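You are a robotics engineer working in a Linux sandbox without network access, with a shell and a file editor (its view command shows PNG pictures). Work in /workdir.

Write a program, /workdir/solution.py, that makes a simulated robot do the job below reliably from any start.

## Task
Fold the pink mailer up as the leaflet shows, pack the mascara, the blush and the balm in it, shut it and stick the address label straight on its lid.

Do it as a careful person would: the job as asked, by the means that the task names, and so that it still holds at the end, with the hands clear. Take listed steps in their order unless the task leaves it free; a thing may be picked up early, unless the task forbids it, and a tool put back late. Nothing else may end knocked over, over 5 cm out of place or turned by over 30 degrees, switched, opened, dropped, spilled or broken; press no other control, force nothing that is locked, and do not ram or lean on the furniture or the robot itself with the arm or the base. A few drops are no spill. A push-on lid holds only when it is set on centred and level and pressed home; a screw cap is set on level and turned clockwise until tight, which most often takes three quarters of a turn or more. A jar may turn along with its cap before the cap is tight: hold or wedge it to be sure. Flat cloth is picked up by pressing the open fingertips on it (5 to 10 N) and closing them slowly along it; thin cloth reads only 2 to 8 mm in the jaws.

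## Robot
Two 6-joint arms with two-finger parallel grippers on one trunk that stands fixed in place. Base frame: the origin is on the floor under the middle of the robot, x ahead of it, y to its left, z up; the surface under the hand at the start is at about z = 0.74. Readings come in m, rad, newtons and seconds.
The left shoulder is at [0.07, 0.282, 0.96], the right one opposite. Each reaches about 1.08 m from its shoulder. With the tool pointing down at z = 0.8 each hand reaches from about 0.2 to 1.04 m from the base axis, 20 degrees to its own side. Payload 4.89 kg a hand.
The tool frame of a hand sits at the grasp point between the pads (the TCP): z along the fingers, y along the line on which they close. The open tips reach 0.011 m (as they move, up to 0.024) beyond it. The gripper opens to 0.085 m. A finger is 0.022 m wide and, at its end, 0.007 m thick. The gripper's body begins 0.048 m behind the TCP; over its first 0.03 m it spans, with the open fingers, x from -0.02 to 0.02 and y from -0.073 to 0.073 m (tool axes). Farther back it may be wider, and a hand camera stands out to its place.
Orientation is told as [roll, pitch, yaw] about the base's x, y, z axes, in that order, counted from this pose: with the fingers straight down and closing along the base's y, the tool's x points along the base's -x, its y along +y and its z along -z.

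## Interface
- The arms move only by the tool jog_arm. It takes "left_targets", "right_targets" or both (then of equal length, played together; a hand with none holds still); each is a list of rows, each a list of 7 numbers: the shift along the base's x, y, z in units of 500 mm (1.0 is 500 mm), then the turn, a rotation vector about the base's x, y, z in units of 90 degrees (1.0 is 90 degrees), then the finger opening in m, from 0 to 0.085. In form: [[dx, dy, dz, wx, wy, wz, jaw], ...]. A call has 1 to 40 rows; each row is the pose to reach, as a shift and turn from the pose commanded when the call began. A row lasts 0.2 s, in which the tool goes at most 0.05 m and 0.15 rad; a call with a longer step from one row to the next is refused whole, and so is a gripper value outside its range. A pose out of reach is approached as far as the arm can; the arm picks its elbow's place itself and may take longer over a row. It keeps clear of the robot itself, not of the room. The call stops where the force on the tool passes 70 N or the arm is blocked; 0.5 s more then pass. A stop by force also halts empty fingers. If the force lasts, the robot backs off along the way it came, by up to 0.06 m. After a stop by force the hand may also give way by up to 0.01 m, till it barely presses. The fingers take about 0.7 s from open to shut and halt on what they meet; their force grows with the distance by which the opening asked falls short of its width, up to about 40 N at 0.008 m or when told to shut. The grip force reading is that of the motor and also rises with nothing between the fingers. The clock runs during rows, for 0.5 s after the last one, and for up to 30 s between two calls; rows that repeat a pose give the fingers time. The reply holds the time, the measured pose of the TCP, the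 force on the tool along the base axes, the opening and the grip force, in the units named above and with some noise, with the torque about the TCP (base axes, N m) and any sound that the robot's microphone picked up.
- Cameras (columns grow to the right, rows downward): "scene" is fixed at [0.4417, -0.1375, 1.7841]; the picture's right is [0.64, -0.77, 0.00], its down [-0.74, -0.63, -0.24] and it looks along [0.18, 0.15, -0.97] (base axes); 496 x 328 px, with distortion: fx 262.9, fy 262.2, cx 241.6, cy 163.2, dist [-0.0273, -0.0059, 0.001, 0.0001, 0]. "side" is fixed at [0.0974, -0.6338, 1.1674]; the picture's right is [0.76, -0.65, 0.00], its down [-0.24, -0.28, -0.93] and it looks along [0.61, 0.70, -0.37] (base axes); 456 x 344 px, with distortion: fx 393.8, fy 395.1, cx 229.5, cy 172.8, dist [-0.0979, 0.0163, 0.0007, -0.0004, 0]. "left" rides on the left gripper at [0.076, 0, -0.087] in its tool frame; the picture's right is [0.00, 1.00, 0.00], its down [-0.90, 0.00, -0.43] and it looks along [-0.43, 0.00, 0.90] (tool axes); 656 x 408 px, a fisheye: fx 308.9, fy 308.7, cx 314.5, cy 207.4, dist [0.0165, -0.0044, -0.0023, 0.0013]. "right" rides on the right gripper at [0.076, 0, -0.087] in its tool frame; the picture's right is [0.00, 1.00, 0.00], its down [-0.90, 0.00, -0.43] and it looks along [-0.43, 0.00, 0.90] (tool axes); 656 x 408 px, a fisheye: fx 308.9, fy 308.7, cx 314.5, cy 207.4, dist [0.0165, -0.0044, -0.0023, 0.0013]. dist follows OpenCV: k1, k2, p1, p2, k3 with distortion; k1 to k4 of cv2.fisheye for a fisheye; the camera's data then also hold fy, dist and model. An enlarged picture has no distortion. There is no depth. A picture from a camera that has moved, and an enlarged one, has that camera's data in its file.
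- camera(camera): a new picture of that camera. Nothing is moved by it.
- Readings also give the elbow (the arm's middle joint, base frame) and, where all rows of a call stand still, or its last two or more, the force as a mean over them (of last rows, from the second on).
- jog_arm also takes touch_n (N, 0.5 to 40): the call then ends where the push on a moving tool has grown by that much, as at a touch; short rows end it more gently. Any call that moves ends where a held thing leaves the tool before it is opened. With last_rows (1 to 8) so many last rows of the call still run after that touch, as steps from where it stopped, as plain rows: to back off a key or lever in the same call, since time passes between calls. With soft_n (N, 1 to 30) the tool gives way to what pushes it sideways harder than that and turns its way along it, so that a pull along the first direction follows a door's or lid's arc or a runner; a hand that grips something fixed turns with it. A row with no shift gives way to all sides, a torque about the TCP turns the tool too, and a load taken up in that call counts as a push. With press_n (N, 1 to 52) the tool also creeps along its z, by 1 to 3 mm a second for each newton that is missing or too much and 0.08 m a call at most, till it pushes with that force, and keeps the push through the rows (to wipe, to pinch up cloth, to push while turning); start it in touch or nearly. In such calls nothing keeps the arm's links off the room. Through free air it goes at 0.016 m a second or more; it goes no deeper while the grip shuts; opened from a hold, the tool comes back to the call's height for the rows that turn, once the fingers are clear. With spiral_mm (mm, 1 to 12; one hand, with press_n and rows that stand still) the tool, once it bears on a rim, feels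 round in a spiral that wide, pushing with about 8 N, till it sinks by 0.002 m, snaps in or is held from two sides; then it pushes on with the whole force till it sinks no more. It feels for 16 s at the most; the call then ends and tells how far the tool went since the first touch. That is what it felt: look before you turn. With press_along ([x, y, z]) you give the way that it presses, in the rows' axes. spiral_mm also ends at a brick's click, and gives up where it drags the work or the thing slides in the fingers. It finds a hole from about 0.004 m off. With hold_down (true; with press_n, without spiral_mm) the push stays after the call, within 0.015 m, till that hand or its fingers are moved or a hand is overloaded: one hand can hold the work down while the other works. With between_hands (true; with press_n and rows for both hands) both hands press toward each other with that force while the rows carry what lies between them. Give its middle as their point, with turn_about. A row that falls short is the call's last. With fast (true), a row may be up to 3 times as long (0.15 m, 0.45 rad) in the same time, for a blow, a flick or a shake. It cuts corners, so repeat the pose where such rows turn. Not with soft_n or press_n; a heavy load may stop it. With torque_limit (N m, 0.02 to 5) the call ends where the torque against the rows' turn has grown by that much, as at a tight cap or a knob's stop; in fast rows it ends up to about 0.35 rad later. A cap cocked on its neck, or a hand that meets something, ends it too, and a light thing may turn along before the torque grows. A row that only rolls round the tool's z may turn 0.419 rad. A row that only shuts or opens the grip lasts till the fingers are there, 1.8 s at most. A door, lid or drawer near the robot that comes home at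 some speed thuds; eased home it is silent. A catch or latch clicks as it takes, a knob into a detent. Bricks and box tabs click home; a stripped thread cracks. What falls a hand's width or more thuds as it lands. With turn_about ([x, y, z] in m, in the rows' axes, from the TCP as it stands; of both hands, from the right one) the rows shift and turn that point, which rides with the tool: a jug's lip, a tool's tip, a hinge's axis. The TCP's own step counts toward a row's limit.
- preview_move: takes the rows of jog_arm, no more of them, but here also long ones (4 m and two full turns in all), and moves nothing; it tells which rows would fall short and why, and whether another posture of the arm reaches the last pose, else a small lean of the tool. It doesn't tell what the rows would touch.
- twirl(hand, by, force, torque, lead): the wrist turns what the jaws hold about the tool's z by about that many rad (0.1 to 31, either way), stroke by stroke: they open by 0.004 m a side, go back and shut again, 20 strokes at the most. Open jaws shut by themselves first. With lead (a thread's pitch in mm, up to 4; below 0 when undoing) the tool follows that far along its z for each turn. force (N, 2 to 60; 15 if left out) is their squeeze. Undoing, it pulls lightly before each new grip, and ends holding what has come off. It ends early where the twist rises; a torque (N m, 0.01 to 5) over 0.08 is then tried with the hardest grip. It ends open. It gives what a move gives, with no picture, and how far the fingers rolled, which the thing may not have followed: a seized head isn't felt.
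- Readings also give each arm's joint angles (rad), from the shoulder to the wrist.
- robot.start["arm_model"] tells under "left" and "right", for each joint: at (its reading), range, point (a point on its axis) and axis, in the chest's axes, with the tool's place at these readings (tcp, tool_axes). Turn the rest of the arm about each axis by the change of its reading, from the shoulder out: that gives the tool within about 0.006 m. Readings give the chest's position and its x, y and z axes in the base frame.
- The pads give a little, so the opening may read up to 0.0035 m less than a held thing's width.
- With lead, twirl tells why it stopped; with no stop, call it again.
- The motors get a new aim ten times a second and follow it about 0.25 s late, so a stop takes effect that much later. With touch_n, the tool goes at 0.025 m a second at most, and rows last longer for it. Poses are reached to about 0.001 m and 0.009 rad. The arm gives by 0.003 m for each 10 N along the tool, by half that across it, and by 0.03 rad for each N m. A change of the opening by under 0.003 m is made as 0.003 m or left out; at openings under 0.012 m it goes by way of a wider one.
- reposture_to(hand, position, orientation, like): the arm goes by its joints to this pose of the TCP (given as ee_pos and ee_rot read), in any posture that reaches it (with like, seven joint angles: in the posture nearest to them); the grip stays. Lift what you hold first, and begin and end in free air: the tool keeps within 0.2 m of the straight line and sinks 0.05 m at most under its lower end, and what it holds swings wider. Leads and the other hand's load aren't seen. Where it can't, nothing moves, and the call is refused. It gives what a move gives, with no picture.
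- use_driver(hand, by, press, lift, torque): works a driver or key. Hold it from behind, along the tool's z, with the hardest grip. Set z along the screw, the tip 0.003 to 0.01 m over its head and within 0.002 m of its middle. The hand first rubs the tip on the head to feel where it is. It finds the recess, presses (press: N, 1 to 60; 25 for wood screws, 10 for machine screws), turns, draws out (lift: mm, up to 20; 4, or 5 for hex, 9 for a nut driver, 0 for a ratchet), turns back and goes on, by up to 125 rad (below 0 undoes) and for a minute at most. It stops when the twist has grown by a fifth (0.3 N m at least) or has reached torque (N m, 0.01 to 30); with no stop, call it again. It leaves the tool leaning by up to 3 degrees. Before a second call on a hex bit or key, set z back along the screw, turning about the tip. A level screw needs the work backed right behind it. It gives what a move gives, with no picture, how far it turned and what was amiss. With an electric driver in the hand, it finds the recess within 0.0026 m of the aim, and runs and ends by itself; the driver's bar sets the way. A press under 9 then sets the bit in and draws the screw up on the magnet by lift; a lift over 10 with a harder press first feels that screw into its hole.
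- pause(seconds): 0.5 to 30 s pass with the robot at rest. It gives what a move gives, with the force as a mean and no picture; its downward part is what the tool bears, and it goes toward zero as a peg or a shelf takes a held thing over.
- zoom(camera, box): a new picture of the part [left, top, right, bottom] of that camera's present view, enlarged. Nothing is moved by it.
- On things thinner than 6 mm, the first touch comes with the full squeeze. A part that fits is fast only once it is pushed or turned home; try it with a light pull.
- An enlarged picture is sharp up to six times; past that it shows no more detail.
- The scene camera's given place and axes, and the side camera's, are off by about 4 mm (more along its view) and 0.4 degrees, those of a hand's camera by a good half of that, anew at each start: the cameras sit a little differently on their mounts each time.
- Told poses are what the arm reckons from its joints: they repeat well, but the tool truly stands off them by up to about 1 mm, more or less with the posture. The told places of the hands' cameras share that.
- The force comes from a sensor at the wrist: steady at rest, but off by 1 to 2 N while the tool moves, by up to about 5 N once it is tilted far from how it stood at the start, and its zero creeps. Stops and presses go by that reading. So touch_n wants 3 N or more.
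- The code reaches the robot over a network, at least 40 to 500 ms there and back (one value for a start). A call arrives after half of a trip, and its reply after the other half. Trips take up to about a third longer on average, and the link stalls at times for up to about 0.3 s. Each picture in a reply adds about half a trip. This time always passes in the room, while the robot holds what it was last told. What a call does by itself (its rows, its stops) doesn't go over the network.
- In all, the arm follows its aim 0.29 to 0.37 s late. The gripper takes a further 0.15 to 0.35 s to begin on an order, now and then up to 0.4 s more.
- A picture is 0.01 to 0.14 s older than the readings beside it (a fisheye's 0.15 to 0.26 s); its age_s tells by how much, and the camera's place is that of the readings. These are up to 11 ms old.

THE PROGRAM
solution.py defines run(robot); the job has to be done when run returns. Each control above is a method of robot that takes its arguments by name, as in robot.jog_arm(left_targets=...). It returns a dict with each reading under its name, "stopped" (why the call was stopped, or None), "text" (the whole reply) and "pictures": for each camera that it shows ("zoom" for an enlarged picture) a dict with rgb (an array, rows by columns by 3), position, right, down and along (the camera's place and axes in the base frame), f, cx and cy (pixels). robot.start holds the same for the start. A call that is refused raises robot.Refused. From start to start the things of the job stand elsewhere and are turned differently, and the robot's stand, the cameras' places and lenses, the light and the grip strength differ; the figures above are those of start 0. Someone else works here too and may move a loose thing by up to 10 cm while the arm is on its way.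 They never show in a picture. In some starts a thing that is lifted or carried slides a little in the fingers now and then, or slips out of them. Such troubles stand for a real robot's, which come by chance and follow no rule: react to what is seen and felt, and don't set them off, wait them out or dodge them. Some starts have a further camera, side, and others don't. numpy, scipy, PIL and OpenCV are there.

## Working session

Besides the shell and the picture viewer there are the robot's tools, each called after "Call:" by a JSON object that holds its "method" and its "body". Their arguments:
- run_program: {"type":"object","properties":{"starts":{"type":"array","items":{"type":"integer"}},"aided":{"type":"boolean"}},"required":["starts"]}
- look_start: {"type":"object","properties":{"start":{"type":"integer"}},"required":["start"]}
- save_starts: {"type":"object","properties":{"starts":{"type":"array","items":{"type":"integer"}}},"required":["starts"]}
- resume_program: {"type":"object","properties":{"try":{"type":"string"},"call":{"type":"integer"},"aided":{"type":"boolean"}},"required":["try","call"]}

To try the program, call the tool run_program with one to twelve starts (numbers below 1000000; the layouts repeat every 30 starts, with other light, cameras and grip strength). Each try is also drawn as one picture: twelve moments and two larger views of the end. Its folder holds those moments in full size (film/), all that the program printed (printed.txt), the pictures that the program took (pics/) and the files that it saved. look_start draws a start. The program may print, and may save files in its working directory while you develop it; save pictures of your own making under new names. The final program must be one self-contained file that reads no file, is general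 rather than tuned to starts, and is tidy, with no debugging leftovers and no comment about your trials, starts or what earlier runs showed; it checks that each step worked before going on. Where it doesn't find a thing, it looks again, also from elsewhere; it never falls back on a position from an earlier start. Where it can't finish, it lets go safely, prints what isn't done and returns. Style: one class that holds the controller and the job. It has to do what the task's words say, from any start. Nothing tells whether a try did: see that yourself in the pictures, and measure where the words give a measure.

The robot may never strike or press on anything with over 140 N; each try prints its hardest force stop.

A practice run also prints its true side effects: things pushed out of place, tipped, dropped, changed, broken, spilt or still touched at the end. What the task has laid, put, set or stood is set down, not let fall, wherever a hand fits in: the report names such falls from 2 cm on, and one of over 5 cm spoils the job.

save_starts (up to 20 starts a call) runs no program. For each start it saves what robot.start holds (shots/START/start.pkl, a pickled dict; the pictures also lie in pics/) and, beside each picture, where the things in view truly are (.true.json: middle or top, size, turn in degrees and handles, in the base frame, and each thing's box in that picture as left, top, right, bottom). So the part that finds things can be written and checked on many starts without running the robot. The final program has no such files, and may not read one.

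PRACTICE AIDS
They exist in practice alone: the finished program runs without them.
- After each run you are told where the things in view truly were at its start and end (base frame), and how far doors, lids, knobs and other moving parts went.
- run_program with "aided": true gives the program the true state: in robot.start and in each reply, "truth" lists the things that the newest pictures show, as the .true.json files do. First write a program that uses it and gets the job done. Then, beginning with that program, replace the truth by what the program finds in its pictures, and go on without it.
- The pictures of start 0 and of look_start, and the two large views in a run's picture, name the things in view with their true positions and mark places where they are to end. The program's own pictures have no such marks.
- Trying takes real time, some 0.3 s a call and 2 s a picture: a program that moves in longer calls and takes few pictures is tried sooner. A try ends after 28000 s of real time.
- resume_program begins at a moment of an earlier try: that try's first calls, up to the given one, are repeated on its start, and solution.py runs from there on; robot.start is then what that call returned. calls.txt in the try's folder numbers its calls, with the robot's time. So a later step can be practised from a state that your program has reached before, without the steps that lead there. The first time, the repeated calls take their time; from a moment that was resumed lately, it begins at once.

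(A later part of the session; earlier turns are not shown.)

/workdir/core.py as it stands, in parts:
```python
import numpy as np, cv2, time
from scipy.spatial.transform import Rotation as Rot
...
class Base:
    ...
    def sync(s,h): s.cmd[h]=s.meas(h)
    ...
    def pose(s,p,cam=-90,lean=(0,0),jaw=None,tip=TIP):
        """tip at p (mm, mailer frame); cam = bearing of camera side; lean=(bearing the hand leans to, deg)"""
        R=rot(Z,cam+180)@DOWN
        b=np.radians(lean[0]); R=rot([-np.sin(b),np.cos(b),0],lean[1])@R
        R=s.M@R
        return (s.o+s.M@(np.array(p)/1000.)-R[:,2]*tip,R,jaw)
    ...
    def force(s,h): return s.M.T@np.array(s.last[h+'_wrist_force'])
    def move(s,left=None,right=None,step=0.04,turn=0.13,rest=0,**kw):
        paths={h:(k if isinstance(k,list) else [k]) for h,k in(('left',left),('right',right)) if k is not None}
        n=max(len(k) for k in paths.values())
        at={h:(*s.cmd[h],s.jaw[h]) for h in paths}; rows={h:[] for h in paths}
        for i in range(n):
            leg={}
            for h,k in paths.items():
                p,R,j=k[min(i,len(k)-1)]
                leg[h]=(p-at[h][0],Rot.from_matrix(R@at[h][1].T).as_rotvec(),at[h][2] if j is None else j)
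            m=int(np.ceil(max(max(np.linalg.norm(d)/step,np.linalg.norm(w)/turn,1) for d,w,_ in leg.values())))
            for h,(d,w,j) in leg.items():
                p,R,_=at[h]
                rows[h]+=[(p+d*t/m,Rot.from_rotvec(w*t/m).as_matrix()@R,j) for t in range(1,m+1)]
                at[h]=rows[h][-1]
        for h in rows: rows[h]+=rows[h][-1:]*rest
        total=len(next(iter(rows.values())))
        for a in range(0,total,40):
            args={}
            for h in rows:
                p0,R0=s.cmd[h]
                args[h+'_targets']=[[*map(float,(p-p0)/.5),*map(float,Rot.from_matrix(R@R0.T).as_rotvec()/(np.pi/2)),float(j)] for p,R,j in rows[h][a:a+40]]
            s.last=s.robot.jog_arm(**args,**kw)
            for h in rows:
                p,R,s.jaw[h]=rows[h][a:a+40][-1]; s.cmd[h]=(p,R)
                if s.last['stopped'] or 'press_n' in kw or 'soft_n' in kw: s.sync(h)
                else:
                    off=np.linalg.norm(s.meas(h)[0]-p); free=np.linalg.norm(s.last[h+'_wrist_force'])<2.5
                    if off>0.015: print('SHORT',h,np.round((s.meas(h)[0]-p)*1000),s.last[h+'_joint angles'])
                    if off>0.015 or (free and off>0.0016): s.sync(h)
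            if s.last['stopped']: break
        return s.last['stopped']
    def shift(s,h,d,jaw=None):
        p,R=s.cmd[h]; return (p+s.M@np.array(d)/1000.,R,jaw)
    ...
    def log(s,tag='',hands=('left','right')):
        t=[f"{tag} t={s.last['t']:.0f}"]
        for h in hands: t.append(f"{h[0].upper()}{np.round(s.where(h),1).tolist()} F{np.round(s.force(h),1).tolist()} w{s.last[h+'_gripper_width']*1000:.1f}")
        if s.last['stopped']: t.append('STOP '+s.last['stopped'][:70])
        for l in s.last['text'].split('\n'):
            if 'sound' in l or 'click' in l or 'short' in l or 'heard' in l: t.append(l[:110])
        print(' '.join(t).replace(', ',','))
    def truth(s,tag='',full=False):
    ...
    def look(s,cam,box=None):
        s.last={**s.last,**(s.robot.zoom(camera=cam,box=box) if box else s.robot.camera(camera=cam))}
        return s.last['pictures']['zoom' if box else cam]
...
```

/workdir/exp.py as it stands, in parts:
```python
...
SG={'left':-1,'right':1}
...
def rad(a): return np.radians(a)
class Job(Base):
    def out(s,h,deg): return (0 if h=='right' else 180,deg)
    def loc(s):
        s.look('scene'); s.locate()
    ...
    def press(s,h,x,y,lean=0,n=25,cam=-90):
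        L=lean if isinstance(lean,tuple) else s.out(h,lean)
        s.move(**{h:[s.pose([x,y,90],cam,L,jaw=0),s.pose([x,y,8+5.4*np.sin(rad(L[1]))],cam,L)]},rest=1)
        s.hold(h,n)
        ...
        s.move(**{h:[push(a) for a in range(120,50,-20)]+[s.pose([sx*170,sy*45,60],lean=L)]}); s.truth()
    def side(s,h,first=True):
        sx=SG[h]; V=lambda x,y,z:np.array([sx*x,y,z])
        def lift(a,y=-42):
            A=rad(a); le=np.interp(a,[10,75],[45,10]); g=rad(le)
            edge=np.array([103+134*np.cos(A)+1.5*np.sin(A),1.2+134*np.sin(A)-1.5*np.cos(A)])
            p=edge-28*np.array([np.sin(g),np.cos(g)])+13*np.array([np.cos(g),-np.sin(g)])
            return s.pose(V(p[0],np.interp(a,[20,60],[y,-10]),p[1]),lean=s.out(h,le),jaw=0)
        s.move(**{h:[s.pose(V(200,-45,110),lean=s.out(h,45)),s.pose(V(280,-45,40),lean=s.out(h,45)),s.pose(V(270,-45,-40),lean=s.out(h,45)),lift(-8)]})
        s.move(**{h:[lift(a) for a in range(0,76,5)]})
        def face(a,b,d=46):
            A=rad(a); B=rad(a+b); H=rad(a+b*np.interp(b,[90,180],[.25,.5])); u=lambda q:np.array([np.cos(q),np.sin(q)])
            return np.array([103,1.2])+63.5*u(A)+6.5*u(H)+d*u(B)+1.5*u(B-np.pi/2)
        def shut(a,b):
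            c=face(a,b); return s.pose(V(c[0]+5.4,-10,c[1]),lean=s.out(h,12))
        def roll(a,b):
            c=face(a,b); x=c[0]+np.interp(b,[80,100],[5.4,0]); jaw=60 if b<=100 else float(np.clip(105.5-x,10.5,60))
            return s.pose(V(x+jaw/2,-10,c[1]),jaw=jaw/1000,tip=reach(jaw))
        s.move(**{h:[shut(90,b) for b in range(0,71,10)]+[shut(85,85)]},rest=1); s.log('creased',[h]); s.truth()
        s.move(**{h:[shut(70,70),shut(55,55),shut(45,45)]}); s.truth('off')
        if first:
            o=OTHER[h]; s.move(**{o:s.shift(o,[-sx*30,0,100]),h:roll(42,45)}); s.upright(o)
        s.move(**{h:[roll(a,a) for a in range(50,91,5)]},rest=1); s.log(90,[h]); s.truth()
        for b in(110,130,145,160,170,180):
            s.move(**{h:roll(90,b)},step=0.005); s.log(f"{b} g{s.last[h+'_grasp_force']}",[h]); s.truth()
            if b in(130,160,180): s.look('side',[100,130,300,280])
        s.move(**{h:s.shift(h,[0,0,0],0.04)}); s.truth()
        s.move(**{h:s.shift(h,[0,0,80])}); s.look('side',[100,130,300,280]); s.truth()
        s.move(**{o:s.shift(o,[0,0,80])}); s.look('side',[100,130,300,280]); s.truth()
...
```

View /workdir/tmp/a.png

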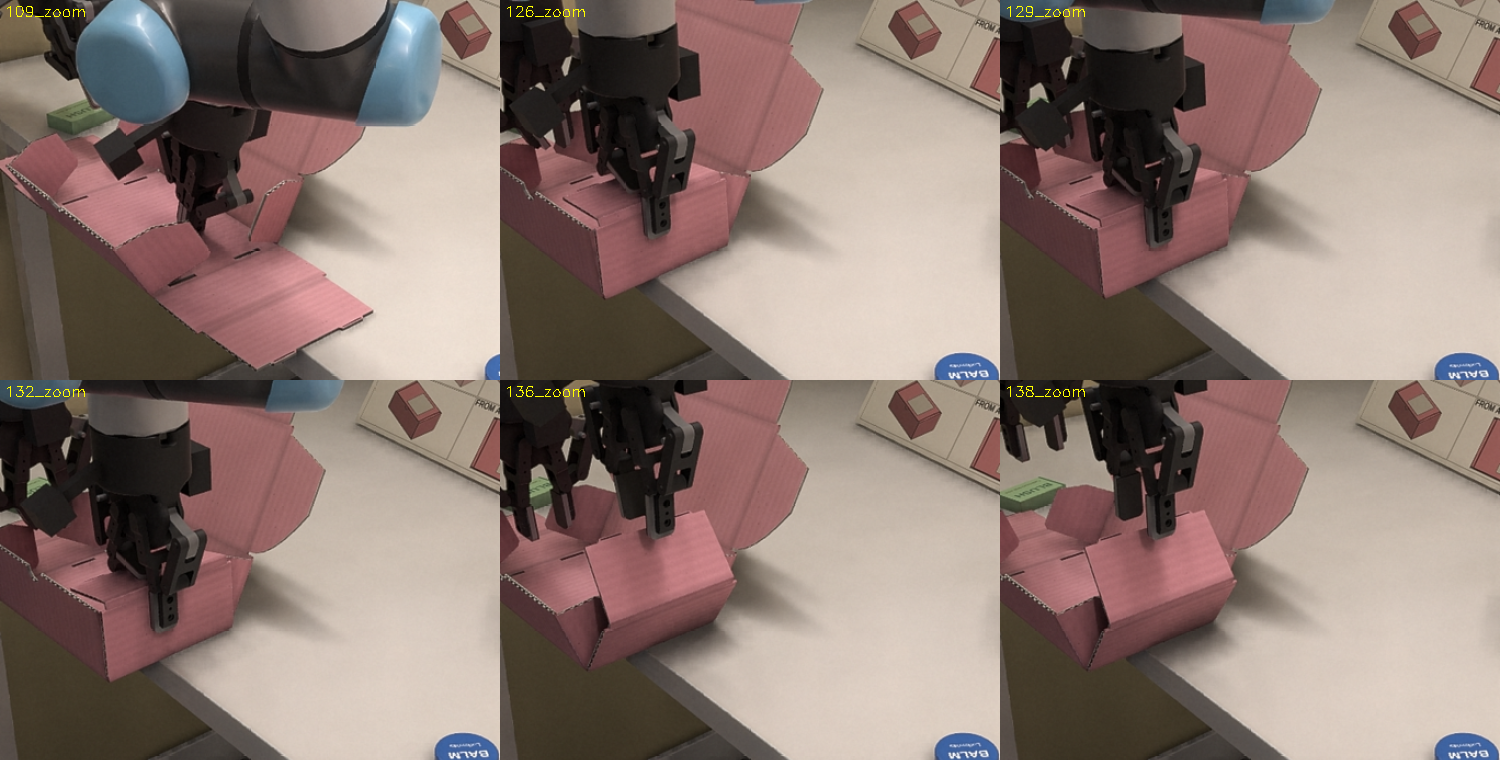

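```bash
cd /workdir; python3 - <<'E'
src=open('exp.py').read()
head=src[:src.index("    def side(s,h,first=True):")]
new='''    def face(s,a,b,d=46):
        A=rad(a); B=rad(a+b); H=rad(a+b*np.interp(b,[90,180],[.3,.5])); u=lambda q:np.array([np.cos(q),np.sin(q)])
        return np.array([103,1.2])+63.5*u(A)+6.5*u(H)+d*u(B)+1.5*u(B-np.pi/2)
    def flap(s,h):
        sx=SG[h]; V=lambda x,y,z:np.array([sx*x,y,z])
        def lift(a,y=-45):
            A=rad(a); le=np.interp(a,[10,75],[45,10]); g=rad(le)
            edge=np.array([103+134*np.cos(A)+1.5*np.sin(A),1.2+134*np.sin(A)-1.5*np.cos(A)])
            p=edge-28*np.array([np.sin(g),np.cos(g)])+13*np.array([np.cos(g),-np.sin(g)])
            return s.pose(V(p[0],np.interp(a,[20,60],[y,-10]),p[1]),lean=s.out(h,le),jaw=0)
        s.move(**{h:[s.pose(V(200,-45,130),lean=s.out(h,45)),s.pose(V(280,-45,40),lean=s.out(h,45)),s.pose(V(270,-45,-40),lean=s.out(h,45)),lift(-8)]})
        s.move(**{h:[lift(a) for a in range(0,76,5)]})
        def shut(a,b):
            c=s.face(a,b); return s.pose(V(c[0]+5.4,-10,c[1]),lean=s.out(h,12))
        s.move(**{h:[shut(90,b) for b in range(0,91,10)]+[shut(92,97)]},rest=1); s.log('creased',[h]); s.truth()
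        s.move(**{h:[shut(80,80),shut(65,70),shut(50,60),s.pose(V(150,-10,150),lean=s.out(h,12))]}); s.truth('off')
    def nudge(s,h):
        sx=SG[h]; L=s.out(h,20)
        s.move(**{h:[s.pose([sx*80,-130,150],lean=L),s.pose([sx*60,-125,40],lean=L),s.pose([sx*60,-84,40],lean=L),s.pose([sx*60,-125,40],lean=L),s.pose([sx*80,-130,150],lean=L)]}); s.truth('front')
        s.move(**{h:[s.pose([sx*180,0,260],lean=L),s.pose([sx*60,215,260],lean=L),s.pose([sx*50,215,200],lean=L),s.pose([sx*50,115,215],lean=L),s.pose([sx*50,200,205],lean=L),s.pose([sx*60,200,260],lean=L),s.pose([sx*180,-10,220],jaw=.06)]}); s.truth('back')
    def roll(s,h):
        sx=SG[h]; V=lambda x,y,z:np.array([sx*x,y,z])
        def roll(a,b):
            c=s.face(a,b); x=c[0]+np.interp(b,[80,100],[3,0]); jaw=60 if b<=100 else float(np.clip(105-x,10.5,60))
            return s.pose(V(x+jaw/2,-10,c[1]),jaw=jaw/1000,tip=reach(jaw))
        s.move(**{h:[s.pose(V(170,-10,150),jaw=.06),roll(48,55)]})
        s.move(**{h:[roll(a,np.interp(a,[50,90],[60,90])) for a in range(50,91,5)]},rest=1); s.log(90); s.truth()
        for b in(110,130,145,160,170,180):
            s.move(**{h:roll(90,b)},step=0.005); s.log(f"{b} g{s.last[h+'_grasp_force']}",[h]); s.truth()
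            if b in(130,180): s.look('side',[100,130,300,280]); s.truth()
        s.move(**{h:s.shift(h,[0,0,0],0.03)}); s.truth()
        s.move(**{h:s.shift(h,[0,0,90])}); s.look('side',[100,130,300,280]); s.truth()
    def upright(s,h):
        sx=SG[h]; cam=90-90*sx
        at=lambda z,j,x=114,le=0:s.pose([sx*x,0,z],cam=cam,lean=(-90,le),jaw=j/1000,tip=reach(j))
        s.move(**{h:[at(110,78),at(74,78)]},rest=1)
        s.move(**{h:[at(62,78),at(59,66,113,1),at(55,54,112,2),at(50,40,111,3),at(45,28,110,4),at(42,26,109,4)]},rest=1,step=0.002); s.log('upright',[h]); s.truth(); s.look('side',[80,130,280,280]); s.truth()
def reach(j): return np.interp(j,[0,15,30,50,70,85],[23.8,24.3,23.3,21,16.2,11])/1000
def run(robot):
    s=Job(robot); s.loc()
    s.move(right=[s.shift('right',[0,0,90]),s.pose([200,-30,120],lean=(0,40))],left=s.pose([-150,0,150],cam=-135))
    s.press('left',-35,5,15,cam=180)
    s.flap('right'); s.nudge('right')
    s.move(left=s.shift('left',[0,0,110])); s.loc(); s.truth()
    s.upright('left'); s.roll('right')
    s.move(left=s.shift('left',[0,0,90])); s.look('side',[100,130,300,280]); s.truth()
'''
open('exp.py','w').write(head+new)
E
cat core.py exp.py > solution.py
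```

```text
(no output)
```

Call:
{"method": "resume_program", "body": {"try": "027_start0", "call": 77, "aided": true}}

```text
start 0: the program ran to its end; ended at 209 s after 30 calls; force stops 0; side effects: none; picture: runs/032_start0/film.png
truly, at the start (base frame, m): pink mailer middle [0.607, 0.121, 0.741], turned -96.0 degrees; mascara middle [0.802, 0.377, 0.749], turned -144.0 degrees; pink mailer inside top [0.611, 0.12, 0.743], turned -96.0 degrees; blush middle [0.52, 0.375, 0.748], turned -165.0 degrees; balm middle [0.535, -0.276, 0.748], turned 145.0 degrees; address label middle [0.731, -0.249, 0.815], turned -53.0 degrees; pink mailer left inner wall middle [0.629, 0.324, 0.741], turned to 0.0 degrees (shut 90.0, open 0.0); pink mailer left wall top middle [0.626, 0.29, 0.741], turned to 0.0 degrees (shut 90.0, open 0.0); pink mailer left back ear middle [0.712, 0.237, 0.741], turned to 0.0 degrees (shut 90.0, open 0.0); pink mailer left outer wall middle [0.622, 0.255, 0.741], turned to 0.0 degrees (shut 90.0, open 0.0); pink mailer right inner wall middle [0.585, -0.082, 0.741], turned to 0.0 degrees (shut 90.0, open 0.0); pink mailer right wall top middle [0.589, -0.048, 0.741], turned to 0.0 degrees (shut 90.0, open 0.0); label feeder middle [0.759, -0.229, 0.777], turned -53.0 degrees; pink mailer left lid wing middle [0.804, 0.215, 0.741], turned to 0.0 degrees (shut 90.0, open 0.0); pink mailer right outer wall middle [0.592, -0.013, 0.741], turned to 0.0 degrees (shut 90.0, open 0.0); pink mailer left front ear middle [0.53, 0.257, 0.741], turned to -0.0 degrees (shut 90.0, open 0.0)
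truly, at the end (base frame, m): pink mailer middle [0.458, 0.092, 0.741], turned -89.0 degrees; mascara middle [0.802, 0.377, 0.749], turned -144.0 degrees; pink mailer inside top [0.462, 0.092, 0.743], turned -89.0 degrees; blush middle [0.52, 0.375, 0.748], turned -165.0 degrees; balm middle [0.535, -0.276, 0.748], turned 145.0 degrees; address label middle [0.731, -0.249, 0.815], turned -53.0 degrees; pink mailer right front ear middle [0.409, -0.024, 0.778], turned to 56.7 degrees (shut 90.0, open 0.0); pink mailer right back ear middle [0.51, -0.018, 0.779], turned to 68.1 degrees (shut 90.0, open 0.0); pink mailer left lid wing middle [0.565, 0.208, 0.856], turned to 12.0 degrees (shut 90.0, open 0.0); pink mailer right lid wing middle [0.572, -0.023, 0.855], turned to 0.4 degrees (shut 90.0, open 0.0); pink mailer left front ear middle [0.41, 0.2, 0.779], turned to 72.0 degrees (shut 90.0, open 0.0); pink mailer right inner wall middle [0.46, -0.098, 0.784], turned to 25.8 degrees (shut 90.0, open 0.0); pink mailer left back ear middle [0.507, 0.201, 0.78], turned to 70.1 degrees (shut 90.0, open 0.0); pink mailer right outer wall middle [0.46, -0.043, 0.749], turned to 13.1 degrees (shut 90.0, open 0.0); pink mailer right wall top middle [0.46, -0.076, 0.757], turned to 13.8 degrees (shut 90.0, open 0.0); pink mailer left outer wall middle [0.457, 0.227, 0.742], turned to 0.0 degrees (shut 90.0, open 0.0)
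truly, parts that move: pink mailer left inner wall turns from 90 (shut) to 0 (open) degrees: 0 at the start, 0 to 0 on the way, -0 at the end; pink mailer left wall top turns from 90 (shut) to 0 (open) degrees: 0 at the start, 0 to 0 on the way, 0 at the end; pink mailer left back ear turns from 90 (shut) to 0 (open) degrees: 0 at the start, 0 to 74.8 on the way, 70.1 at the end; pink mailer left outer wall turns from 90 (shut) to 0 (open) degrees: 0 at the start, 0 to 0.2 on the way, 0 at the end; pink mailer right inner wall turns from 90 (shut) to 0 (open) degrees: 0 at the start, 0 to 57.6 on the way, 25.8 at the end; pink mailer right wall top turns from 90 (shut) to 0 (open) degrees: 0 at the start, 0 to 22.7 on the way, 13.8 at the end; pink mailer left lid wing turns from 90 (shut) to 0 (open) degrees: 0 at the start, 0 to 15.6 on the way, 12 at the end; pink mailer right outer wall turns from 90 (shut) to 0 (open) degrees: 0 at the start, 0 to 101.1 on the way, 13.1 at the end
 -89.0 tilt0 RIwall=58 RWtop=23 ROwall=101 RFear=114 Bwall=60 LBear=70 RBear=112 LFear=72 Fwall=61
    off M[0.459, 0.092, 0.741] -89.0 tilt0 Bwall=59 LBear=70 RIwall=27 LFear=72 Fwall=61 RWtop=15 RFear=72 lid=-1
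    front M[0.459, 0.092, 0.741] -89.0 tilt0 Bwall=59 LBear=70 LFear=72 Fwall=70 lid=-1 RFear=72 LLwing=16 RBear=68
    back M[0.459, 0.092, 0.741] -89.0 tilt0 Bwall=67 LBear=70 LFear=72 Fwall=70 lid=1 LLwing=16 RBear=68 RFear=72
     M[0.459, 0.092, 0.741] -89.0 tilt0 lid=1 LBear=70 LLwing=16 LFear=72 Bwall=67 Fwall=70 Tflap=1 RIwall=27
upright t=191 L[-109.1,0.6,44.5] F[-1.1,-0.9,6.7] w27.6
     M[0.459, 0.092, 0.742] -89.0 tilt0 LFear=76 LBear=75 LLwing=10 Fwall=90 Bwall=90 lid=-2
     M[0.459, 0.092, 0.742] -89.0 tilt0 LFear=76 LBear=74 LLwing=10 Fwall=90 Bwall=90 lid=-2
90 t=195 L[-108.9,0.4,44.4] F[-1.3,-0.5,8.2] w27.6 R[85.0,-9.0,67.3] F[0.7,0.1,-0.2] w60.3
     M[0.459, 0.092, 0.742] -89.0 tilt0 LFear=76 LBear=75 RFear=75 RBear=68 LLwing=11 ROwall=8 RWtop=14
110 g0.1 t=197 R[79.7,-8.9,53.0] F[0.2,0.1,-0.2] w49.6
     M[0.459, 0.092, 0.742] -89.0 tilt0 LFear=76 LBear=75 RFear=75 RBear=68 LLwing=11 ROwall=8 Fwall=90
130 g0.3 t=198 R[82.1,-8.0,42.3] F[-1.4,1.6,9.3] w43.5
     M[0.459, 0.092, 0.742] -89.0 tilt0 LFear=75 LBear=75 RFear=72 RBear=68 LLwing=10 Fwall=92
     M[0.459, 0.092, 0.741] -89.0 tilt0 LFear=75 LBear=75 RFear=72 RBear=68 LLwing=10 Fwall=92
145 g2.2 t=200 R[85.9,-6.4,41.4] F[-1.7,1.9,26.8] w36.4
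     M[0.459, 0.092, 0.742] -89.0 tilt0 LFear=75 RFear=72 LBear=75 RBear=68 LLwing=10 RWtop=14
160 g0.0 t=201 R[92.2,-9.1,23.5] F[-0.3,0.1,-0.3] w25.6
     M[0.458, 0.092, 0.742] -89.0 tilt0 RFear=66 LFear=75 RBear=68 LBear=74 ROwall=1 LLwing=10 RWtop=14 RIwall=26
170 g0.0 t=203 R[95.8,-8.8,21.2] F[-0.3,-0.1,0.2] w17.6
     M[0.458, 0.092, 0.742] -89.0 tilt0 RFear=64 RBear=68 LFear=75 LBear=74 ROwall=1 LLwing=10 RWtop=14 RIwall=26
180 g0.1 t=204 R[99.4,-8.6,19.1] F[-0.0,-0.8,0.1] w10.4
     M[0.458, 0.092, 0.742] -89.0 tilt0 RFear=64 RBear=68 LFear=75 LBear=74 ROwall=1 RWtop=14 LLwing=10 RIwall=26
     M[0.458, 0.092, 0.742] -89.0 tilt0 RFear=64 RBear=68 LFear=75 LBear=74 ROwall=1 RWtop=14 LLwing=10 RIwall=26
     M[0.458, 0.092, 0.742] -89.0 tilt0 RFear=57 RBear=68 LFear=75 LBear=74 ROwall=1 RWtop=14 LLwing=10 RIwall=26
     M[0.458, 0.092, 0.742] -89.0 tilt0 LFear=75 LBear=74 LLwing=10 RFear=57 RBear=68 lid=-2
     M[0.458, 0.092, 0.741] -89.0 tilt0 RFear=57 RBear=68 LLwing=12 LFear=72 RIwall=26 LBear=70 ROwall=13 RWtop=14 Fwall=70
```

```bash
cd /workdir; head -5 runs/032_start0/printed.txt; tail -32 runs/032_start0/calls.txt | cut -c1-100
```

```text
creased t=171 R[57.2,-10.2,69.3] F[1.3,-1.8,12.4] w0.0
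     M[0.459, 0.092, 0.741] -89.0 tilt0 RIwall=58 RWtop=23 ROwall=101 RFear=114 Bwall=60 LBear=70 RBear=112 LFear=72 Fwall=61
    off M[0.459, 0.092, 0.741] -89.0 tilt0 Bwall=59 LBear=70 RIwall=27 LFear=72 Fwall=61 RWtop=15 RFear=72 lid=-1
    front M[0.459, 0.092, 0.741] -89.0 tilt0 Bwall=59 LBear=70 LFear=72 Fwall=70 lid=-1 RFear=72 LLwing=16 RBear=68
    back M[0.459, 0.092, 0.741] -89.0 tilt0 Bwall=67 LBear=70 LFear=72 Fwall=70 lid=1 LLwing=16 RBear=68 RFear=72
76 151.8 s jog_arm
77 151.9 s zoom
78 152.1 s camera
79 156.6 s jog_arm
80 159.5 s jog_arm
81 161.7 s jog_arm
82 164.4 s jog_arm
83 168.3 s jog_arm
84 171.4 s jog_arm
85 173.2 s jog_arm
86 176.7 s jog_arm
87 183.2 s jog_arm
88 184.6 s jog_arm
89 184.7 s camera
90 186.5 s jog_arm
91 190.8 s jog_arm
92 190.9 s zoom
93 192.5 s jog_arm
94 195.2 s jog_arm
95 196.8 s jog_arm
96 198.1 s jog_arm
97 198.3 s zoom
98 200.1 s jog_arm
99 201.2 s jog_arm
100 202.8 s jog_arm
101 204.3 s jog_arm
102 204.4 s zoom
103 205.8 s jog_arm
104 207.1 s jog_arm
105 207.2 s zoom
106 208.6 s jog_arm
107 208.8 s zoom
```

View /workdir/runs/032_start0/film.png

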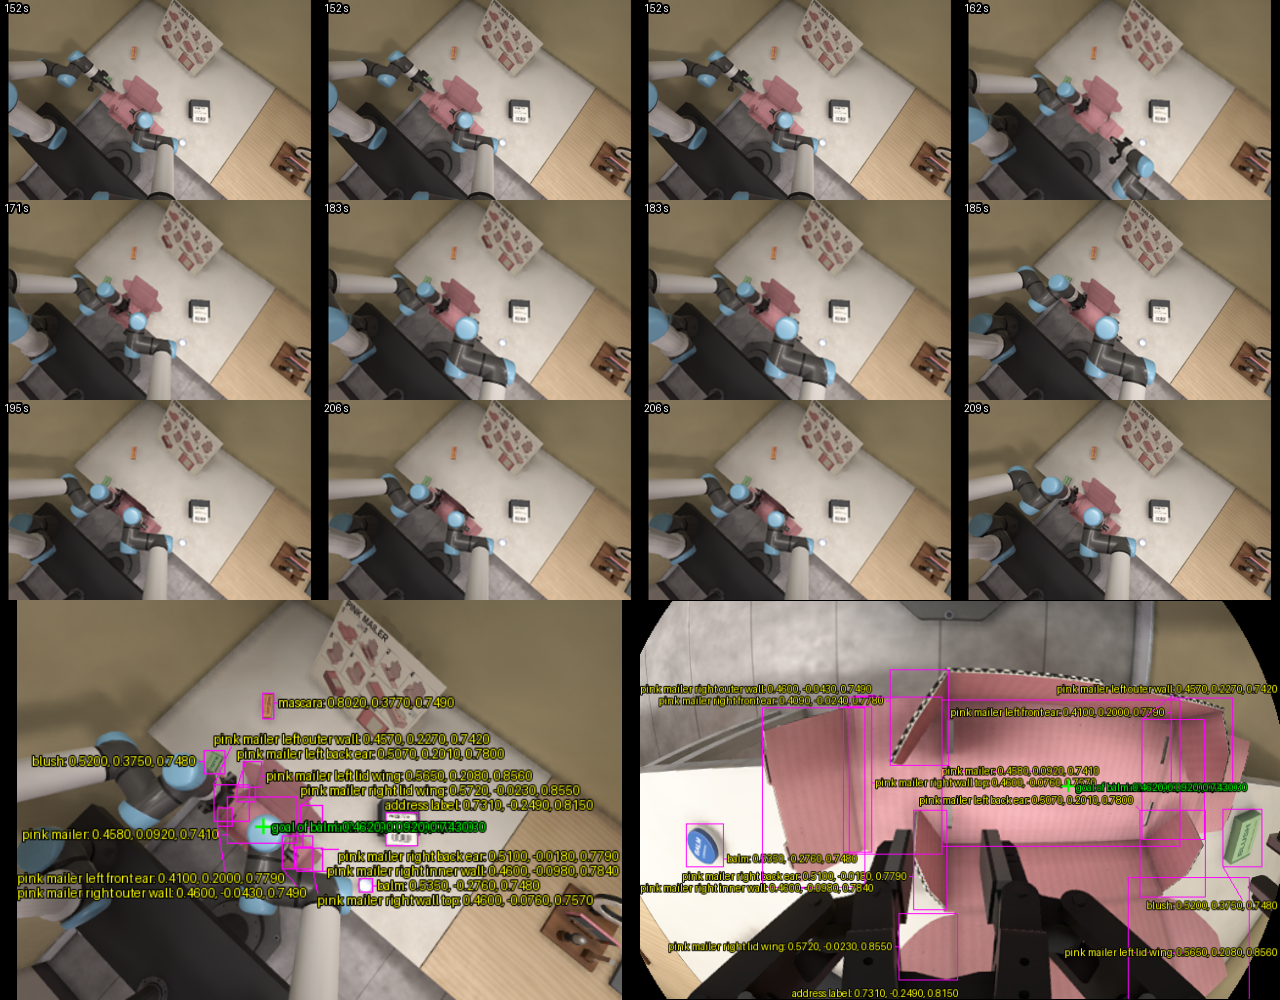

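```bash
cd /workdir; python3 - <<'E'
src=open('exp.py').read()
a=src.index("        def shut(a,b):"); b=src.index("    def nudge")
src=src[:a]+'''        s.move(**{h:[s.rollp(h,80,10)]+[s.rollp(h,np.interp(b,[20,50],[85,90]),b) for b in range(20,81,10)]},rest=1); s.log('creased',[h]); s.truth()
    def rollp(s,h,a,b):
        sx=SG[h]
        c=s.face(a,b); x=c[0]+np.interp(b,[70,100],[5,0]); jaw=60 if b<=100 else float(np.clip(105-x,10.5,60))
        return s.pose([sx*(x+jaw/2),-10,c[1]],jaw=jaw/1000,tip=reach(jaw))
'''+src[b:]
a=src.index("    def roll(s,h):"); b=src.index("        for b in(110,130")
src=src[:a]+"    def roll(s,h):\n"+src[b:]
src=src.replace("for b in(110,130","for b in(95,110,130").replace("s.move(**{h:roll(90,b)},step=0.005)","s.move(**{h:s.rollp(h,90,b)},step=0.005)")
src=src.replace("s.pose([sx*180,-10,220],jaw=.06)","s.pose([sx*200,-10,220],lean=L)")
src=src[:src.index("    s.flap('right'); s.nudge")]+'''    s.nudge('right'); s.flap('right')
    s.move(left=s.shift('left',[0,0,110])); s.truth()
    s.upright('left'); s.roll('right')
    s.move(left=s.shift('left',[0,0,90])); s.look('side',[100,130,300,280]); s.truth()
'''
open('exp.py','w').write(src)
E
cat core.py exp.py > solution.py
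```

```text
(no output)
```

Call:
{"method": "resume_program", "body": {"try": "027_start0", "call": 77, "aided": true}}

```text
start 0: the program ran to its end; ended at 204 s after 27 calls; force stops 0; side effects: none; picture: runs/033_start0/film.png
truly, at the start (base frame, m): pink mailer middle [0.607, 0.121, 0.741], turned -96.0 degrees; mascara middle [0.802, 0.377, 0.749], turned -144.0 degrees; pink mailer inside top [0.611, 0.12, 0.743], turned -96.0 degrees; blush middle [0.52, 0.375, 0.748], turned -165.0 degrees; balm middle [0.535, -0.276, 0.748], turned 145.0 degrees; address label middle [0.731, -0.249, 0.815], turned -53.0 degrees; pink mailer left inner wall middle [0.629, 0.324, 0.741], turned to 0.0 degrees (shut 90.0, open 0.0); pink mailer left wall top middle [0.626, 0.29, 0.741], turned to 0.0 degrees (shut 90.0, open 0.0); pink mailer left back ear middle [0.712, 0.237, 0.741], turned to 0.0 degrees (shut 90.0, open 0.0); pink mailer left outer wall middle [0.622, 0.255, 0.741], turned to 0.0 degrees (shut 90.0, open 0.0); pink mailer right inner wall middle [0.585, -0.082, 0.741], turned to 0.0 degrees (shut 90.0, open 0.0); pink mailer right wall top middle [0.589, -0.048, 0.741], turned to 0.0 degrees (shut 90.0, open 0.0); label feeder middle [0.759, -0.229, 0.777], turned -53.0 degrees; pink mailer left lid wing middle [0.804, 0.215, 0.741], turned to 0.0 degrees (shut 90.0, open 0.0); pink mailer right outer wall middle [0.592, -0.013, 0.741], turned to 0.0 degrees (shut 90.0, open 0.0); pink mailer left front ear middle [0.53, 0.257, 0.741], turned to -0.0 degrees (shut 90.0, open 0.0)
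truly, at the end (base frame, m): pink mailer middle [0.458, 0.096, 0.741], turned -88.0 degrees; mascara middle [0.802, 0.377, 0.749], turned -144.0 degrees; pink mailer inside top [0.462, 0.096, 0.743], turned -88.0 degrees; blush middle [0.52, 0.375, 0.748], turned -165.0 degrees; balm middle [0.535, -0.276, 0.748], turned 145.0 degrees; address label middle [0.731, -0.249, 0.815], turned -53.0 degrees; pink mailer right inner wall middle [0.463, -0.014, 0.814], turned to 40.3 degrees (shut 90.0, open 0.0); pink mailer right wall top middle [0.464, -0.042, 0.796], turned to 55.9 degrees (shut 90.0, open 0.0); pink mailer right front ear middle [0.416, -0.013, 0.779], turned to 73.8 degrees (shut 90.0, open 0.0); pink mailer right outer wall middle [0.463, -0.025, 0.767], turned to 54.4 degrees (shut 90.0, open 0.0); pink mailer right back ear middle [0.516, -0.011, 0.78], turned to 69.2 degrees (shut 90.0, open 0.0); pink mailer left lid wing middle [0.57, 0.216, 0.853], turned to 12.0 degrees (shut 90.0, open 0.0); pink mailer left back ear middle [0.508, 0.211, 0.78], turned to 62.7 degrees (shut 90.0, open 0.0); pink mailer left front ear middle [0.405, 0.206, 0.778], turned to 63.9 degrees (shut 90.0, open 0.0); pink mailer right lid wing middle [0.583, -0.014, 0.851], turned to 0.4 degrees (shut 90.0, open 0.0); pink mailer front wall middle [0.386, 0.093, 0.771], turned to 70.1 degrees (shut 90.0, open 0.0)
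truly, parts that move: pink mailer left inner wall turns from 90 (shut) to 0 (open) degrees: 0 at the start, 0 to 0 on the way, -0 at the end; pink mailer left wall top turns from 90 (shut) to 0 (open) degrees: 0 at the start, 0 to 0.1 on the way, 0.1 at the end; pink mailer left back ear turns from 90 (shut) to 0 (open) degrees: 0 at the start, 0 to 74.6 on the way, 62.7 at the end; pink mailer left outer wall turns from 90 (shut) to 0 (open) degrees: 0 at the start, 0 to 14.1 on the way, 14.1 at the end; pink mailer right inner wall turns from 90 (shut) to 0 (open) degrees: 0 at the start, 0 to 73.1 on the way, 40.3 at the end; pink mailer right wall top turns from 90 (shut) to 0 (open) degrees: 0 at the start, 0 to 99.1 on the way, 55.9 at the end; pink mailer left lid wing turns from 90 (shut) to 0 (open) degrees: 0 at the start, 0 to 15.6 on the way, 12 at the end; pink mailer right outer wall turns from 90 (shut) to 0 (open) degrees: 0 at the start, 0 to 97.9 on the way, 54.4 at the end
 lid=1 LLwing=16 RBear=68 RFear=72
creased t=181 R[88.0,-10.3,76.0] F[0.8,0.5,3.5] w60.3
     M[0.459, 0.092, 0.741] -89.0 tilt0 RWtop=38 RIwall=27 ROwall=98 RFear=112 Bwall=60 LBear=70 RBear=110 LFear=72 Fwall=66
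     M[0.459, 0.092, 0.742] -89.0 tilt0 RWtop=37 RIwall=29 ROwall=98 RFear=113 RBear=110 LBear=70 lid=1 LFear=72 Fwall=66 Bwall=61
upright t=188 L[-109.9,1.1,45.8] F[-0.6,0.0,4.2] w27.2 STOP stopped in row 15 (left hand): the held thing left the tool; the comma
     M[0.459, 0.092, 0.741] -89.0 tilt0 RIwall=28 RWtop=46 LFear=76 LBear=75 ROwall=90 RFear=90 RBear=90 LLwing=12
     M[0.459, 0.092, 0.741] -89.0 tilt0 RIwall=28 RWtop=46 LFear=76 LBear=75 ROwall=90 RFear=90 RBear=90 LLwing=12
95 g0.0 t=190 R[85.5,-10.3,62.9] F[1.7,-0.1,2.1] w60.3
     M[0.459, 0.092, 0.742] -89.0 tilt0 RWtop=62 RIwall=28 LFear=76 LBear=74 ROwall=90 RFear=90 RBear=90 LLwing=12
110 g0.3 t=191 R[80.5,-10.6,53.6] F[0.8,-0.1,1.9] w50.4
     M[0.459, 0.092, 0.741] -89.0 tilt0 RWtop=76 RIwall=28 ROwall=90 LFear=76 LBear=74 RFear=90 RBear=90 LLwing=12
130 g1.0 t=192 R[83.2,-10.4,39.0] F[0.1,-0.7,1.9] w43.5
     M[0.459, 0.092, 0.741] -89.0 tilt0 RWtop=96 RIwall=27 ROwall=90 RFear=90 LFear=76 LBear=74 RBear=90 LLwing=12
     M[0.459, 0.092, 0.741] -89.0 tilt0 RWtop=96 RIwall=27 ROwall=90 RFear=90 LFear=76 LBear=74 RBear=90 LLwing=12
145 g0.6 t=194 R[87.3,-10.2,30.9] F[-0.9,-0.1,3.3] w35.6
     M[0.459, 0.092, 0.741] -89.0 tilt0 RWtop=99 RIwall=42 ROwall=90 RFear=90 LFear=76 RBear=90 LBear=74 LLwing=12
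160 g1.1 t=195 R[92.5,-10.5,24.1] F[-1.3,0.0,2.0] w26.0
     M[0.459, 0.091, 0.741] -89.0 tilt0 RIwall=58 RWtop=99 ROwall=90 RFear=90 RBear=90 LFear=75 LBear=74 LLwing=12
170 g19.2 t=197 R[95.4,-10.1,23.3] F[-2.8,-0.4,3.8] w22.8
     M[0.459, 0.09, 0.742] -89.0 tilt0 RIwall=64 ROwall=89 RWtop=98 RFear=90 RBear=90 LFear=73 LBear=72 LLwing=12
180 g32.4 t=198 R[97.4,-10.1,23.3] F[-5.3,-0.4,8.9] w21.1
     M[0.459, 0.089, 0.742] -89.0 tilt0 RIwall=72 ROwall=89 RWtop=91 RFear=90 RBear=90 LFear=72 LBear=71 LLwing=12
     M[0.459, 0.089, 0.742] -89.0 tilt0 RIwall=72 ROwall=89 RWtop=91 RFear=90 RBear=90 LFear=72 LBear=71 LLwing=12
     M[0.459, 0.089, 0.742] -89.0 tilt0 RIwall=73 ROwall=89 RWtop=85 RFear=90 RBear=89 LFear=72 LBear=70 LLwing=12
     M[0.46, 0.075, 0.767] -89.0 tilt14 RWtop=63 RIwall=46 ROwall=79 LFear=64 RFear=88 LBear=63 LOwall=14 RBear=88 LLwing=12
     M[0.458, 0.096, 0.741] -88.0 tilt0 RIwall=40 RWtop=56 RFear=74 ROwall=54 RBear=69 LLwing=12 LBear=63 LFear=64 Fwall=70
```

```bash
cd /workdir
python3 - <<'E'
src=open('exp.py').read()
src=src.replace("for b in range(20,81,10)]},rest=1); s.log('creased',[h]); s.truth()","for b in range(20,101,10)]+[s.rollp(h,90,104)]},rest=1); s.log('creased',[h]); s.truth()\n        s.move(**{h:s.rollp(h,88,72,54)}); s.truth()")
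src=src.replace("def rollp(s,h,a,b):","def rollp(s,h,a,b,d=46):").replace("c=s.face(a,b); x=c[0]+np.interp(b,[70,100]","c=s.face(a,b,d); x=c[0]+np.interp(b,[70,100]")
src=src.replace("jaw=60 if b<=100 else float(np.clip(105-x,10.5,60))","jaw=float(np.clip(105-x,9.5,64)) if b>85 else 64")
src=src.replace("for b in(95,110,130,145,160,170,180):","for b in(95,110,125,140,152,162,171,180):").replace("s.rollp(h,90,b)},step=0.005)","s.rollp(h,90,b,np.interp(b,[95,160,180],[57,48,42]))},step=0.005)")
src=src.replace("if b in(130,180)","if b in(180,)")
src=src.replace("s.shift(h,[0,0,0],0.03)}); s.truth()","s.shift(h,[0,0,0],0.03)},rest=3); s.log('open',[h]); s.truth()")
open('exp.py','w').write(src)
c=open('core.py').read()
c=c.replace("""        for a in range(0,total,40):
""","""        a=0
        while a<total:
""").replace("""            for h in rows:
                p,R,s.jaw[h]=rows[h][a:a+40][-1]""","""            if 'held thing left' in (s.last['stopped'] or '') and not carrying:
                print('RESUME',s.last['stopped']); a+=max(1,int(re.search(r'row (\\d+)',s.last['stopped']).group(1))-1)
                for h in rows: s.sync(h)
                continue
            for h in rows:
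                p,R,s.jaw[h]=rows[h][a:a+40][-1]""").replace("""            if s.last['stopped']: break
""","""            if s.last['stopped']: break
            a+=40
""").replace("rest=0,**kw","rest=0,carrying=False,**kw").replace("import numpy as np, cv2, time","import numpy as np, cv2, time, re")
open('core.py','w').write(c)
E
cat core.py exp.py > solution.py; grep -n "" runs/033_start0/calls.txt | sed -n 78,90p
```

```text
78:78 152.1 s camera
79:79 155.7 s jog_arm
80:80 158.6 s jog_arm
81:81 160.8 s jog_arm
82:82 164.5 s jog_arm
83:83 171.0 s jog_arm
84:84 174.3 s jog_arm
85:85 178.3 s jog_arm
86:86 181.0 s jog_arm
87:87 182.3 s jog_arm
88:88 184.1 s jog_arm
89:89 188.1 s jog_arm
90:90 188.2 s zoom
```

Call:
{"method": "resume_program", "body": {"try": "027_start0", "call": 77, "aided": true}}

```text
start 0: the program ran to its end; ended at 211 s after 28 calls; force stops 1, the hardest at 70 N; side effects: gv box right side is still touched; gv box right inner is still touched; picture: runs/034_start0/film.png
truly, at the start (base frame, m): pink mailer middle [0.607, 0.121, 0.741], turned -96.0 degrees; mascara middle [0.802, 0.377, 0.749], turned -144.0 degrees; pink mailer inside top [0.611, 0.12, 0.743], turned -96.0 degrees; blush middle [0.52, 0.375, 0.748], turned -165.0 degrees; balm middle [0.535, -0.276, 0.748], turned 145.0 degrees; address label middle [0.731, -0.249, 0.815], turned -53.0 degrees; pink mailer left inner wall middle [0.629, 0.324, 0.741], turned to 0.0 degrees (shut 90.0, open 0.0); pink mailer left wall top middle [0.626, 0.29, 0.741], turned to 0.0 degrees (shut 90.0, open 0.0); pink mailer left back ear middle [0.712, 0.237, 0.741], turned to 0.0 degrees (shut 90.0, open 0.0); pink mailer left outer wall middle [0.622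, 0.255, 0.741], turned to 0.0 degrees (shut 90.0, open 0.0); pink mailer right inner wall middle [0.585, -0.082, 0.741], turned to 0.0 degrees (shut 90.0, open 0.0); pink mailer right wall top middle [0.589, -0.048, 0.741], turned to 0.0 degrees (shut 90.0, open 0.0); label feeder middle [0.759, -0.229, 0.777], turned -53.0 degrees; pink mailer left lid wing middle [0.804, 0.215, 0.741], turned to 0.0 degrees (shut 90.0, open 0.0); pink mailer right outer wall middle [0.592, -0.013, 0.741], turned to 0.0 degrees (shut 90.0, open 0.0); pink mailer left front ear middle [0.53, 0.257, 0.741], turned to -0.0 degrees (shut 90.0, open 0.0)
truly, at the end (base frame, m): pink mailer middle [0.454, 0.06, 0.784], turned -90.0 degrees; mascara middle [0.802, 0.377, 0.749], turned -144.0 degrees; pink mailer inside top [0.459, 0.061, 0.785], turned -90.0 degrees; blush middle [0.52, 0.375, 0.748], turned -165.0 degrees; balm middle [0.535, -0.276, 0.748], turned 145.0 degrees; address label middle [0.731, -0.249, 0.815], turned -53.0 degrees; pink mailer right wall top middle [0.457, -0.023, 0.873], turned to 26.3 degrees (shut 90.0, open 0.0); pink mailer right inner wall middle [0.456, -0.006, 0.848], turned to 111.4 degrees (shut 90.0, open 0.0); pink mailer right outer wall middle [0.456, -0.032, 0.84], turned to 89.4 degrees (shut 90.0, open 0.0); pink mailer right front ear middle [0.414, -0.028, 0.844], turned to 89.4 degrees (shut 90.0, open 0.0); pink mailer right back ear middle [0.498, -0.028, 0.842], turned to 89.4 degrees (shut 90.0, open 0.0); pink mailer left lid wing middle [0.545, 0.201, 0.871], turned to 12.0 degrees (shut 90.0, open 0.0); pink mailer front wall middle [0.387, 0.068, 0.815], turned to 76.8 degrees (shut 90.0, open 0.0); pink mailer left front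 ear middle [0.408, 0.181, 0.79], turned to 55.7 degrees (shut 90.0, open 0.0); pink mailer left back ear middle [0.502, 0.181, 0.788], turned to 54.3 degrees (shut 90.0, open 0.0); pink mailer right lid wing middle [0.551, -0.022, 0.926], turned to 0.4 degrees (shut 90.0, open 0.0)
truly, parts that move: pink mailer left inner wall turns from 90 (shut) to 0 (open) degrees: 0 at the start, 0 to 2.8 on the way, 2.8 at the end; pink mailer left wall top turns from 90 (shut) to 0 (open) degrees: 0 at the start, 0 to 3.2 on the way, 3.2 at the end; pink mailer left back ear turns from 90 (shut) to 0 (open) degrees: 0 at the start, 0 to 70.2 on the way, 54.3 at the end; pink mailer left outer wall turns from 90 (shut) to 0 (open) degrees: 0 at the start, 0 to 6.7 on the way, 6.6 at the end; pink mailer right inner wall turns from 90 (shut) to 0 (open) degrees: 0 at the start, 0 to 112.7 on the way, 111.4 at the end; pink mailer right wall top turns from 90 (shut) to 0 (open) degrees: 0 at the start, 0 to 36 on the way, 26.3 at the end; pink mailer left lid wing turns from 90 (shut) to 0 (open) degrees: 0 at the start, 0 to 15.6 on the way, 12 at the end; pink mailer right outer wall turns from 90 (shut) to 0 (open) degrees: 0 at the start, 0 to 98.9 on the way, 89.4 at the end
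ll=65
upright t=191 L[-109.0,-0.3,42.8] F[-0.5,1.0,3.9] w24.8
     M[0.462, 0.096, 0.743] -87.0 tilt5 RIwall=46 RWtop=27 LBear=70 LFear=76 ROwall=87 RFear=90 RBear=88 LLwing=12
     M[0.462, 0.096, 0.743] -86.0 tilt5 RIwall=46 RWtop=27 LBear=70 LFear=76 ROwall=87 RFear=90 RBear=88 LLwing=12
95 g0.0 t=193 R[74.8,-9.4,62.2] F[0.9,-0.2,1.1] w61.6
     M[0.462, 0.096, 0.743] -86.0 tilt6 RIwall=59 RWtop=36 LBear=70 LFear=76 ROwall=90 RFear=90 RBear=95 LLwing=12
110 g0.9 t=195 R[75.9,-9.1,49.9] F[-0.1,1.0,4.7] w59.2
     M[0.462, 0.096, 0.743] -86.0 tilt7 RIwall=81 RWtop=29 ROwall=90 LBear=70 RFear=90 LFear=76 RBear=94 Fwall=92
125 g5.1 t=196 R[77.2,-6.6,44.1] F[-3.5,3.6,14.6] w52.4
     M[0.462, 0.095, 0.743] -86.0 tilt5 RIwall=98 RWtop=20 ROwall=90 RFear=90 LBear=70 LFear=75 RBear=92 Fwall=92
140 g23.0 t=198 R[80.6,-7.0,41.9] F[-3.1,-0.6,31.2] w48.4
     M[0.458, 0.093, 0.741] -87.0 tilt0 RIwall=105 RWtop=16 ROwall=90 RFear=90 LFear=72 LBear=67 RBear=89 Fwall=92
SHORT right [ 3.  7. 17.] [0.59, 0.487, 0.0, 1.922, 2.431, 1.555, 0.562]
152 g35.3 t=199 R[81.1,-6.8,41.1] F[-14.7,-0.5,36.2] w47.2
     M[0.458, 0.093, 0.741] -87.0 tilt0 RIwall=107 RWtop=15 ROwall=90 RFear=90 LFear=72 LBear=67 RBear=89 Fwall=92
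162 g37.8 t=201 R[86.4,-5.6,37.2] F[4.3,-1.9,6.3] w46.1 STOP stopped in row 5 (right hand): the force on the tool passed its limit 
     M[0.459, 0.088, 0.742] -87.0 tilt0 RIwall=107 RWtop=19 ROwall=90 RFear=90 LBear=63 LFear=66 RBear=89 Fwall=91
SHORT right [ 3.  8. 14.] [0.583, 0.487, 0.0, 1.939, 2.45, 1.562, 0.555]
171 g32.9 t=203 R[88.6,-6.2,36.0] F[-12.9,1.7,32.4] w44.0
     M[0.458, 0.087, 0.741] -87.0 tilt0 RIwall=109 RWtop=20 ROwall=90 RFear=90 LBear=61 LFear=64 RBear=90 Fwall=91
180 g36.1 t=205 R[96.6,-7.3,31.8] F[-19.7,3.0,53.0] w40.7
     M[0.458, 0.08, 0.741] -87.0 tilt0 RIwall=111 RWtop=25 ROwall=90 RFear=90 LBear=57 LFear=56 RBear=90 Fwall=91
     M[0.458, 0.08, 0.741] -87.0 tilt0 RIwall=111 RWtop=25 ROwall=90 RFear=90 LBear=57 LFear=56 RBear=90 Fwall=91
open t=208 R[98.7,-7.2,28.7] F[-14.6,5.6,47.1] w37.2
     M[0.458, 0.08, 0.741] -87.0 tilt0 RIwall=113 RWtop=30 ROwall=90 RFear=90 LBear=56 RBear=90 LFear=56 LLwing=12
SHORT right [ -3.  -7. -16.] [0.578, 0.37, 0.0, 1.89, 2.218, 1.597, 0.579]
     M[0.455, 0.059, 0.782] -90.0 tilt15 RWtop=27 RIwall=110 ROwall=89 RFear=90 RBear=89 LFear=52 LBear=52 LOwall=7 LWtop=3 LIwall=3
     M[0.454, 0.06, 0.784] -90.0 tilt14 RWtop=26 RIwall=111 ROwall=89 RFear=89 RBear=89 LLwing=12 Fwall=77 LFear=56 LBear=54
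```

```bash
cd /workdir; d=$(ls -d runs/* | tail -1); head -12 $d/printed.txt | cut -c1-260
```

```text
    front M[0.459, 0.092, 0.741] -89.0 tilt0 Bwall=60 LBear=70 LFear=72 Fwall=70 lid=-1 LLwing=16 RFear=72 RBear=68
    back M[0.459, 0.092, 0.741] -89.0 tilt0 Bwall=67 LBear=70 LFear=72 Fwall=70 lid=1 LLwing=16 RBear=68 RFear=72
creased t=182 R[77.5,-9.9,62.2] F[-2.5,-2.4,10.0] w52.8
     M[0.459, 0.092, 0.741] -89.0 tilt0 RWtop=25 RIwall=61 ROwall=99 RFear=112 RBear=110 Bwall=61 LBear=70 LFear=72 Fwall=65
     M[0.459, 0.092, 0.741] -89.0 tilt0 RIwall=44 RWtop=25 ROwall=90 RFear=92 Bwall=60 LBear=70 LFear=72 Fwall=65 RBear=92
     M[0.459, 0.094, 0.741] -89.0 tilt0 RIwall=45 RWtop=26 ROwall=88 RFear=88 RBear=89 LBear=70 lid=1 LFear=72 Bwall=60 Fwall=65
upright t=191 L[-109.0,-0.3,42.8] F[-0.5,1.0,3.9] w24.8
     M[0.462, 0.096, 0.743] -87.0 tilt5 RIwall=46 RWtop=27 LBear=70 LFear=76 ROwall=87 RFear=90 RBear=88 LLwing=12
     M[0.462, 0.096, 0.743] -86.0 tilt5 RIwall=46 RWtop=27 LBear=70 LFear=76 ROwall=87 RFear=90 RBear=88 LLwing=12
95 g0.0 t=193 R[74.8,-9.4,62.2] F[0.9,-0.2,1.1] w61.6
     M[0.462, 0.096, 0.743] -86.0 tilt6 RIwall=59 RWtop=36 LBear=70 LFear=76 ROwall=90 RFear=90 RBear=95 LLwing=12
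110 g0.9 t=195 R[75.9,-9.1,49.9] F[-0.1,1.0,4.7] w59.2
```

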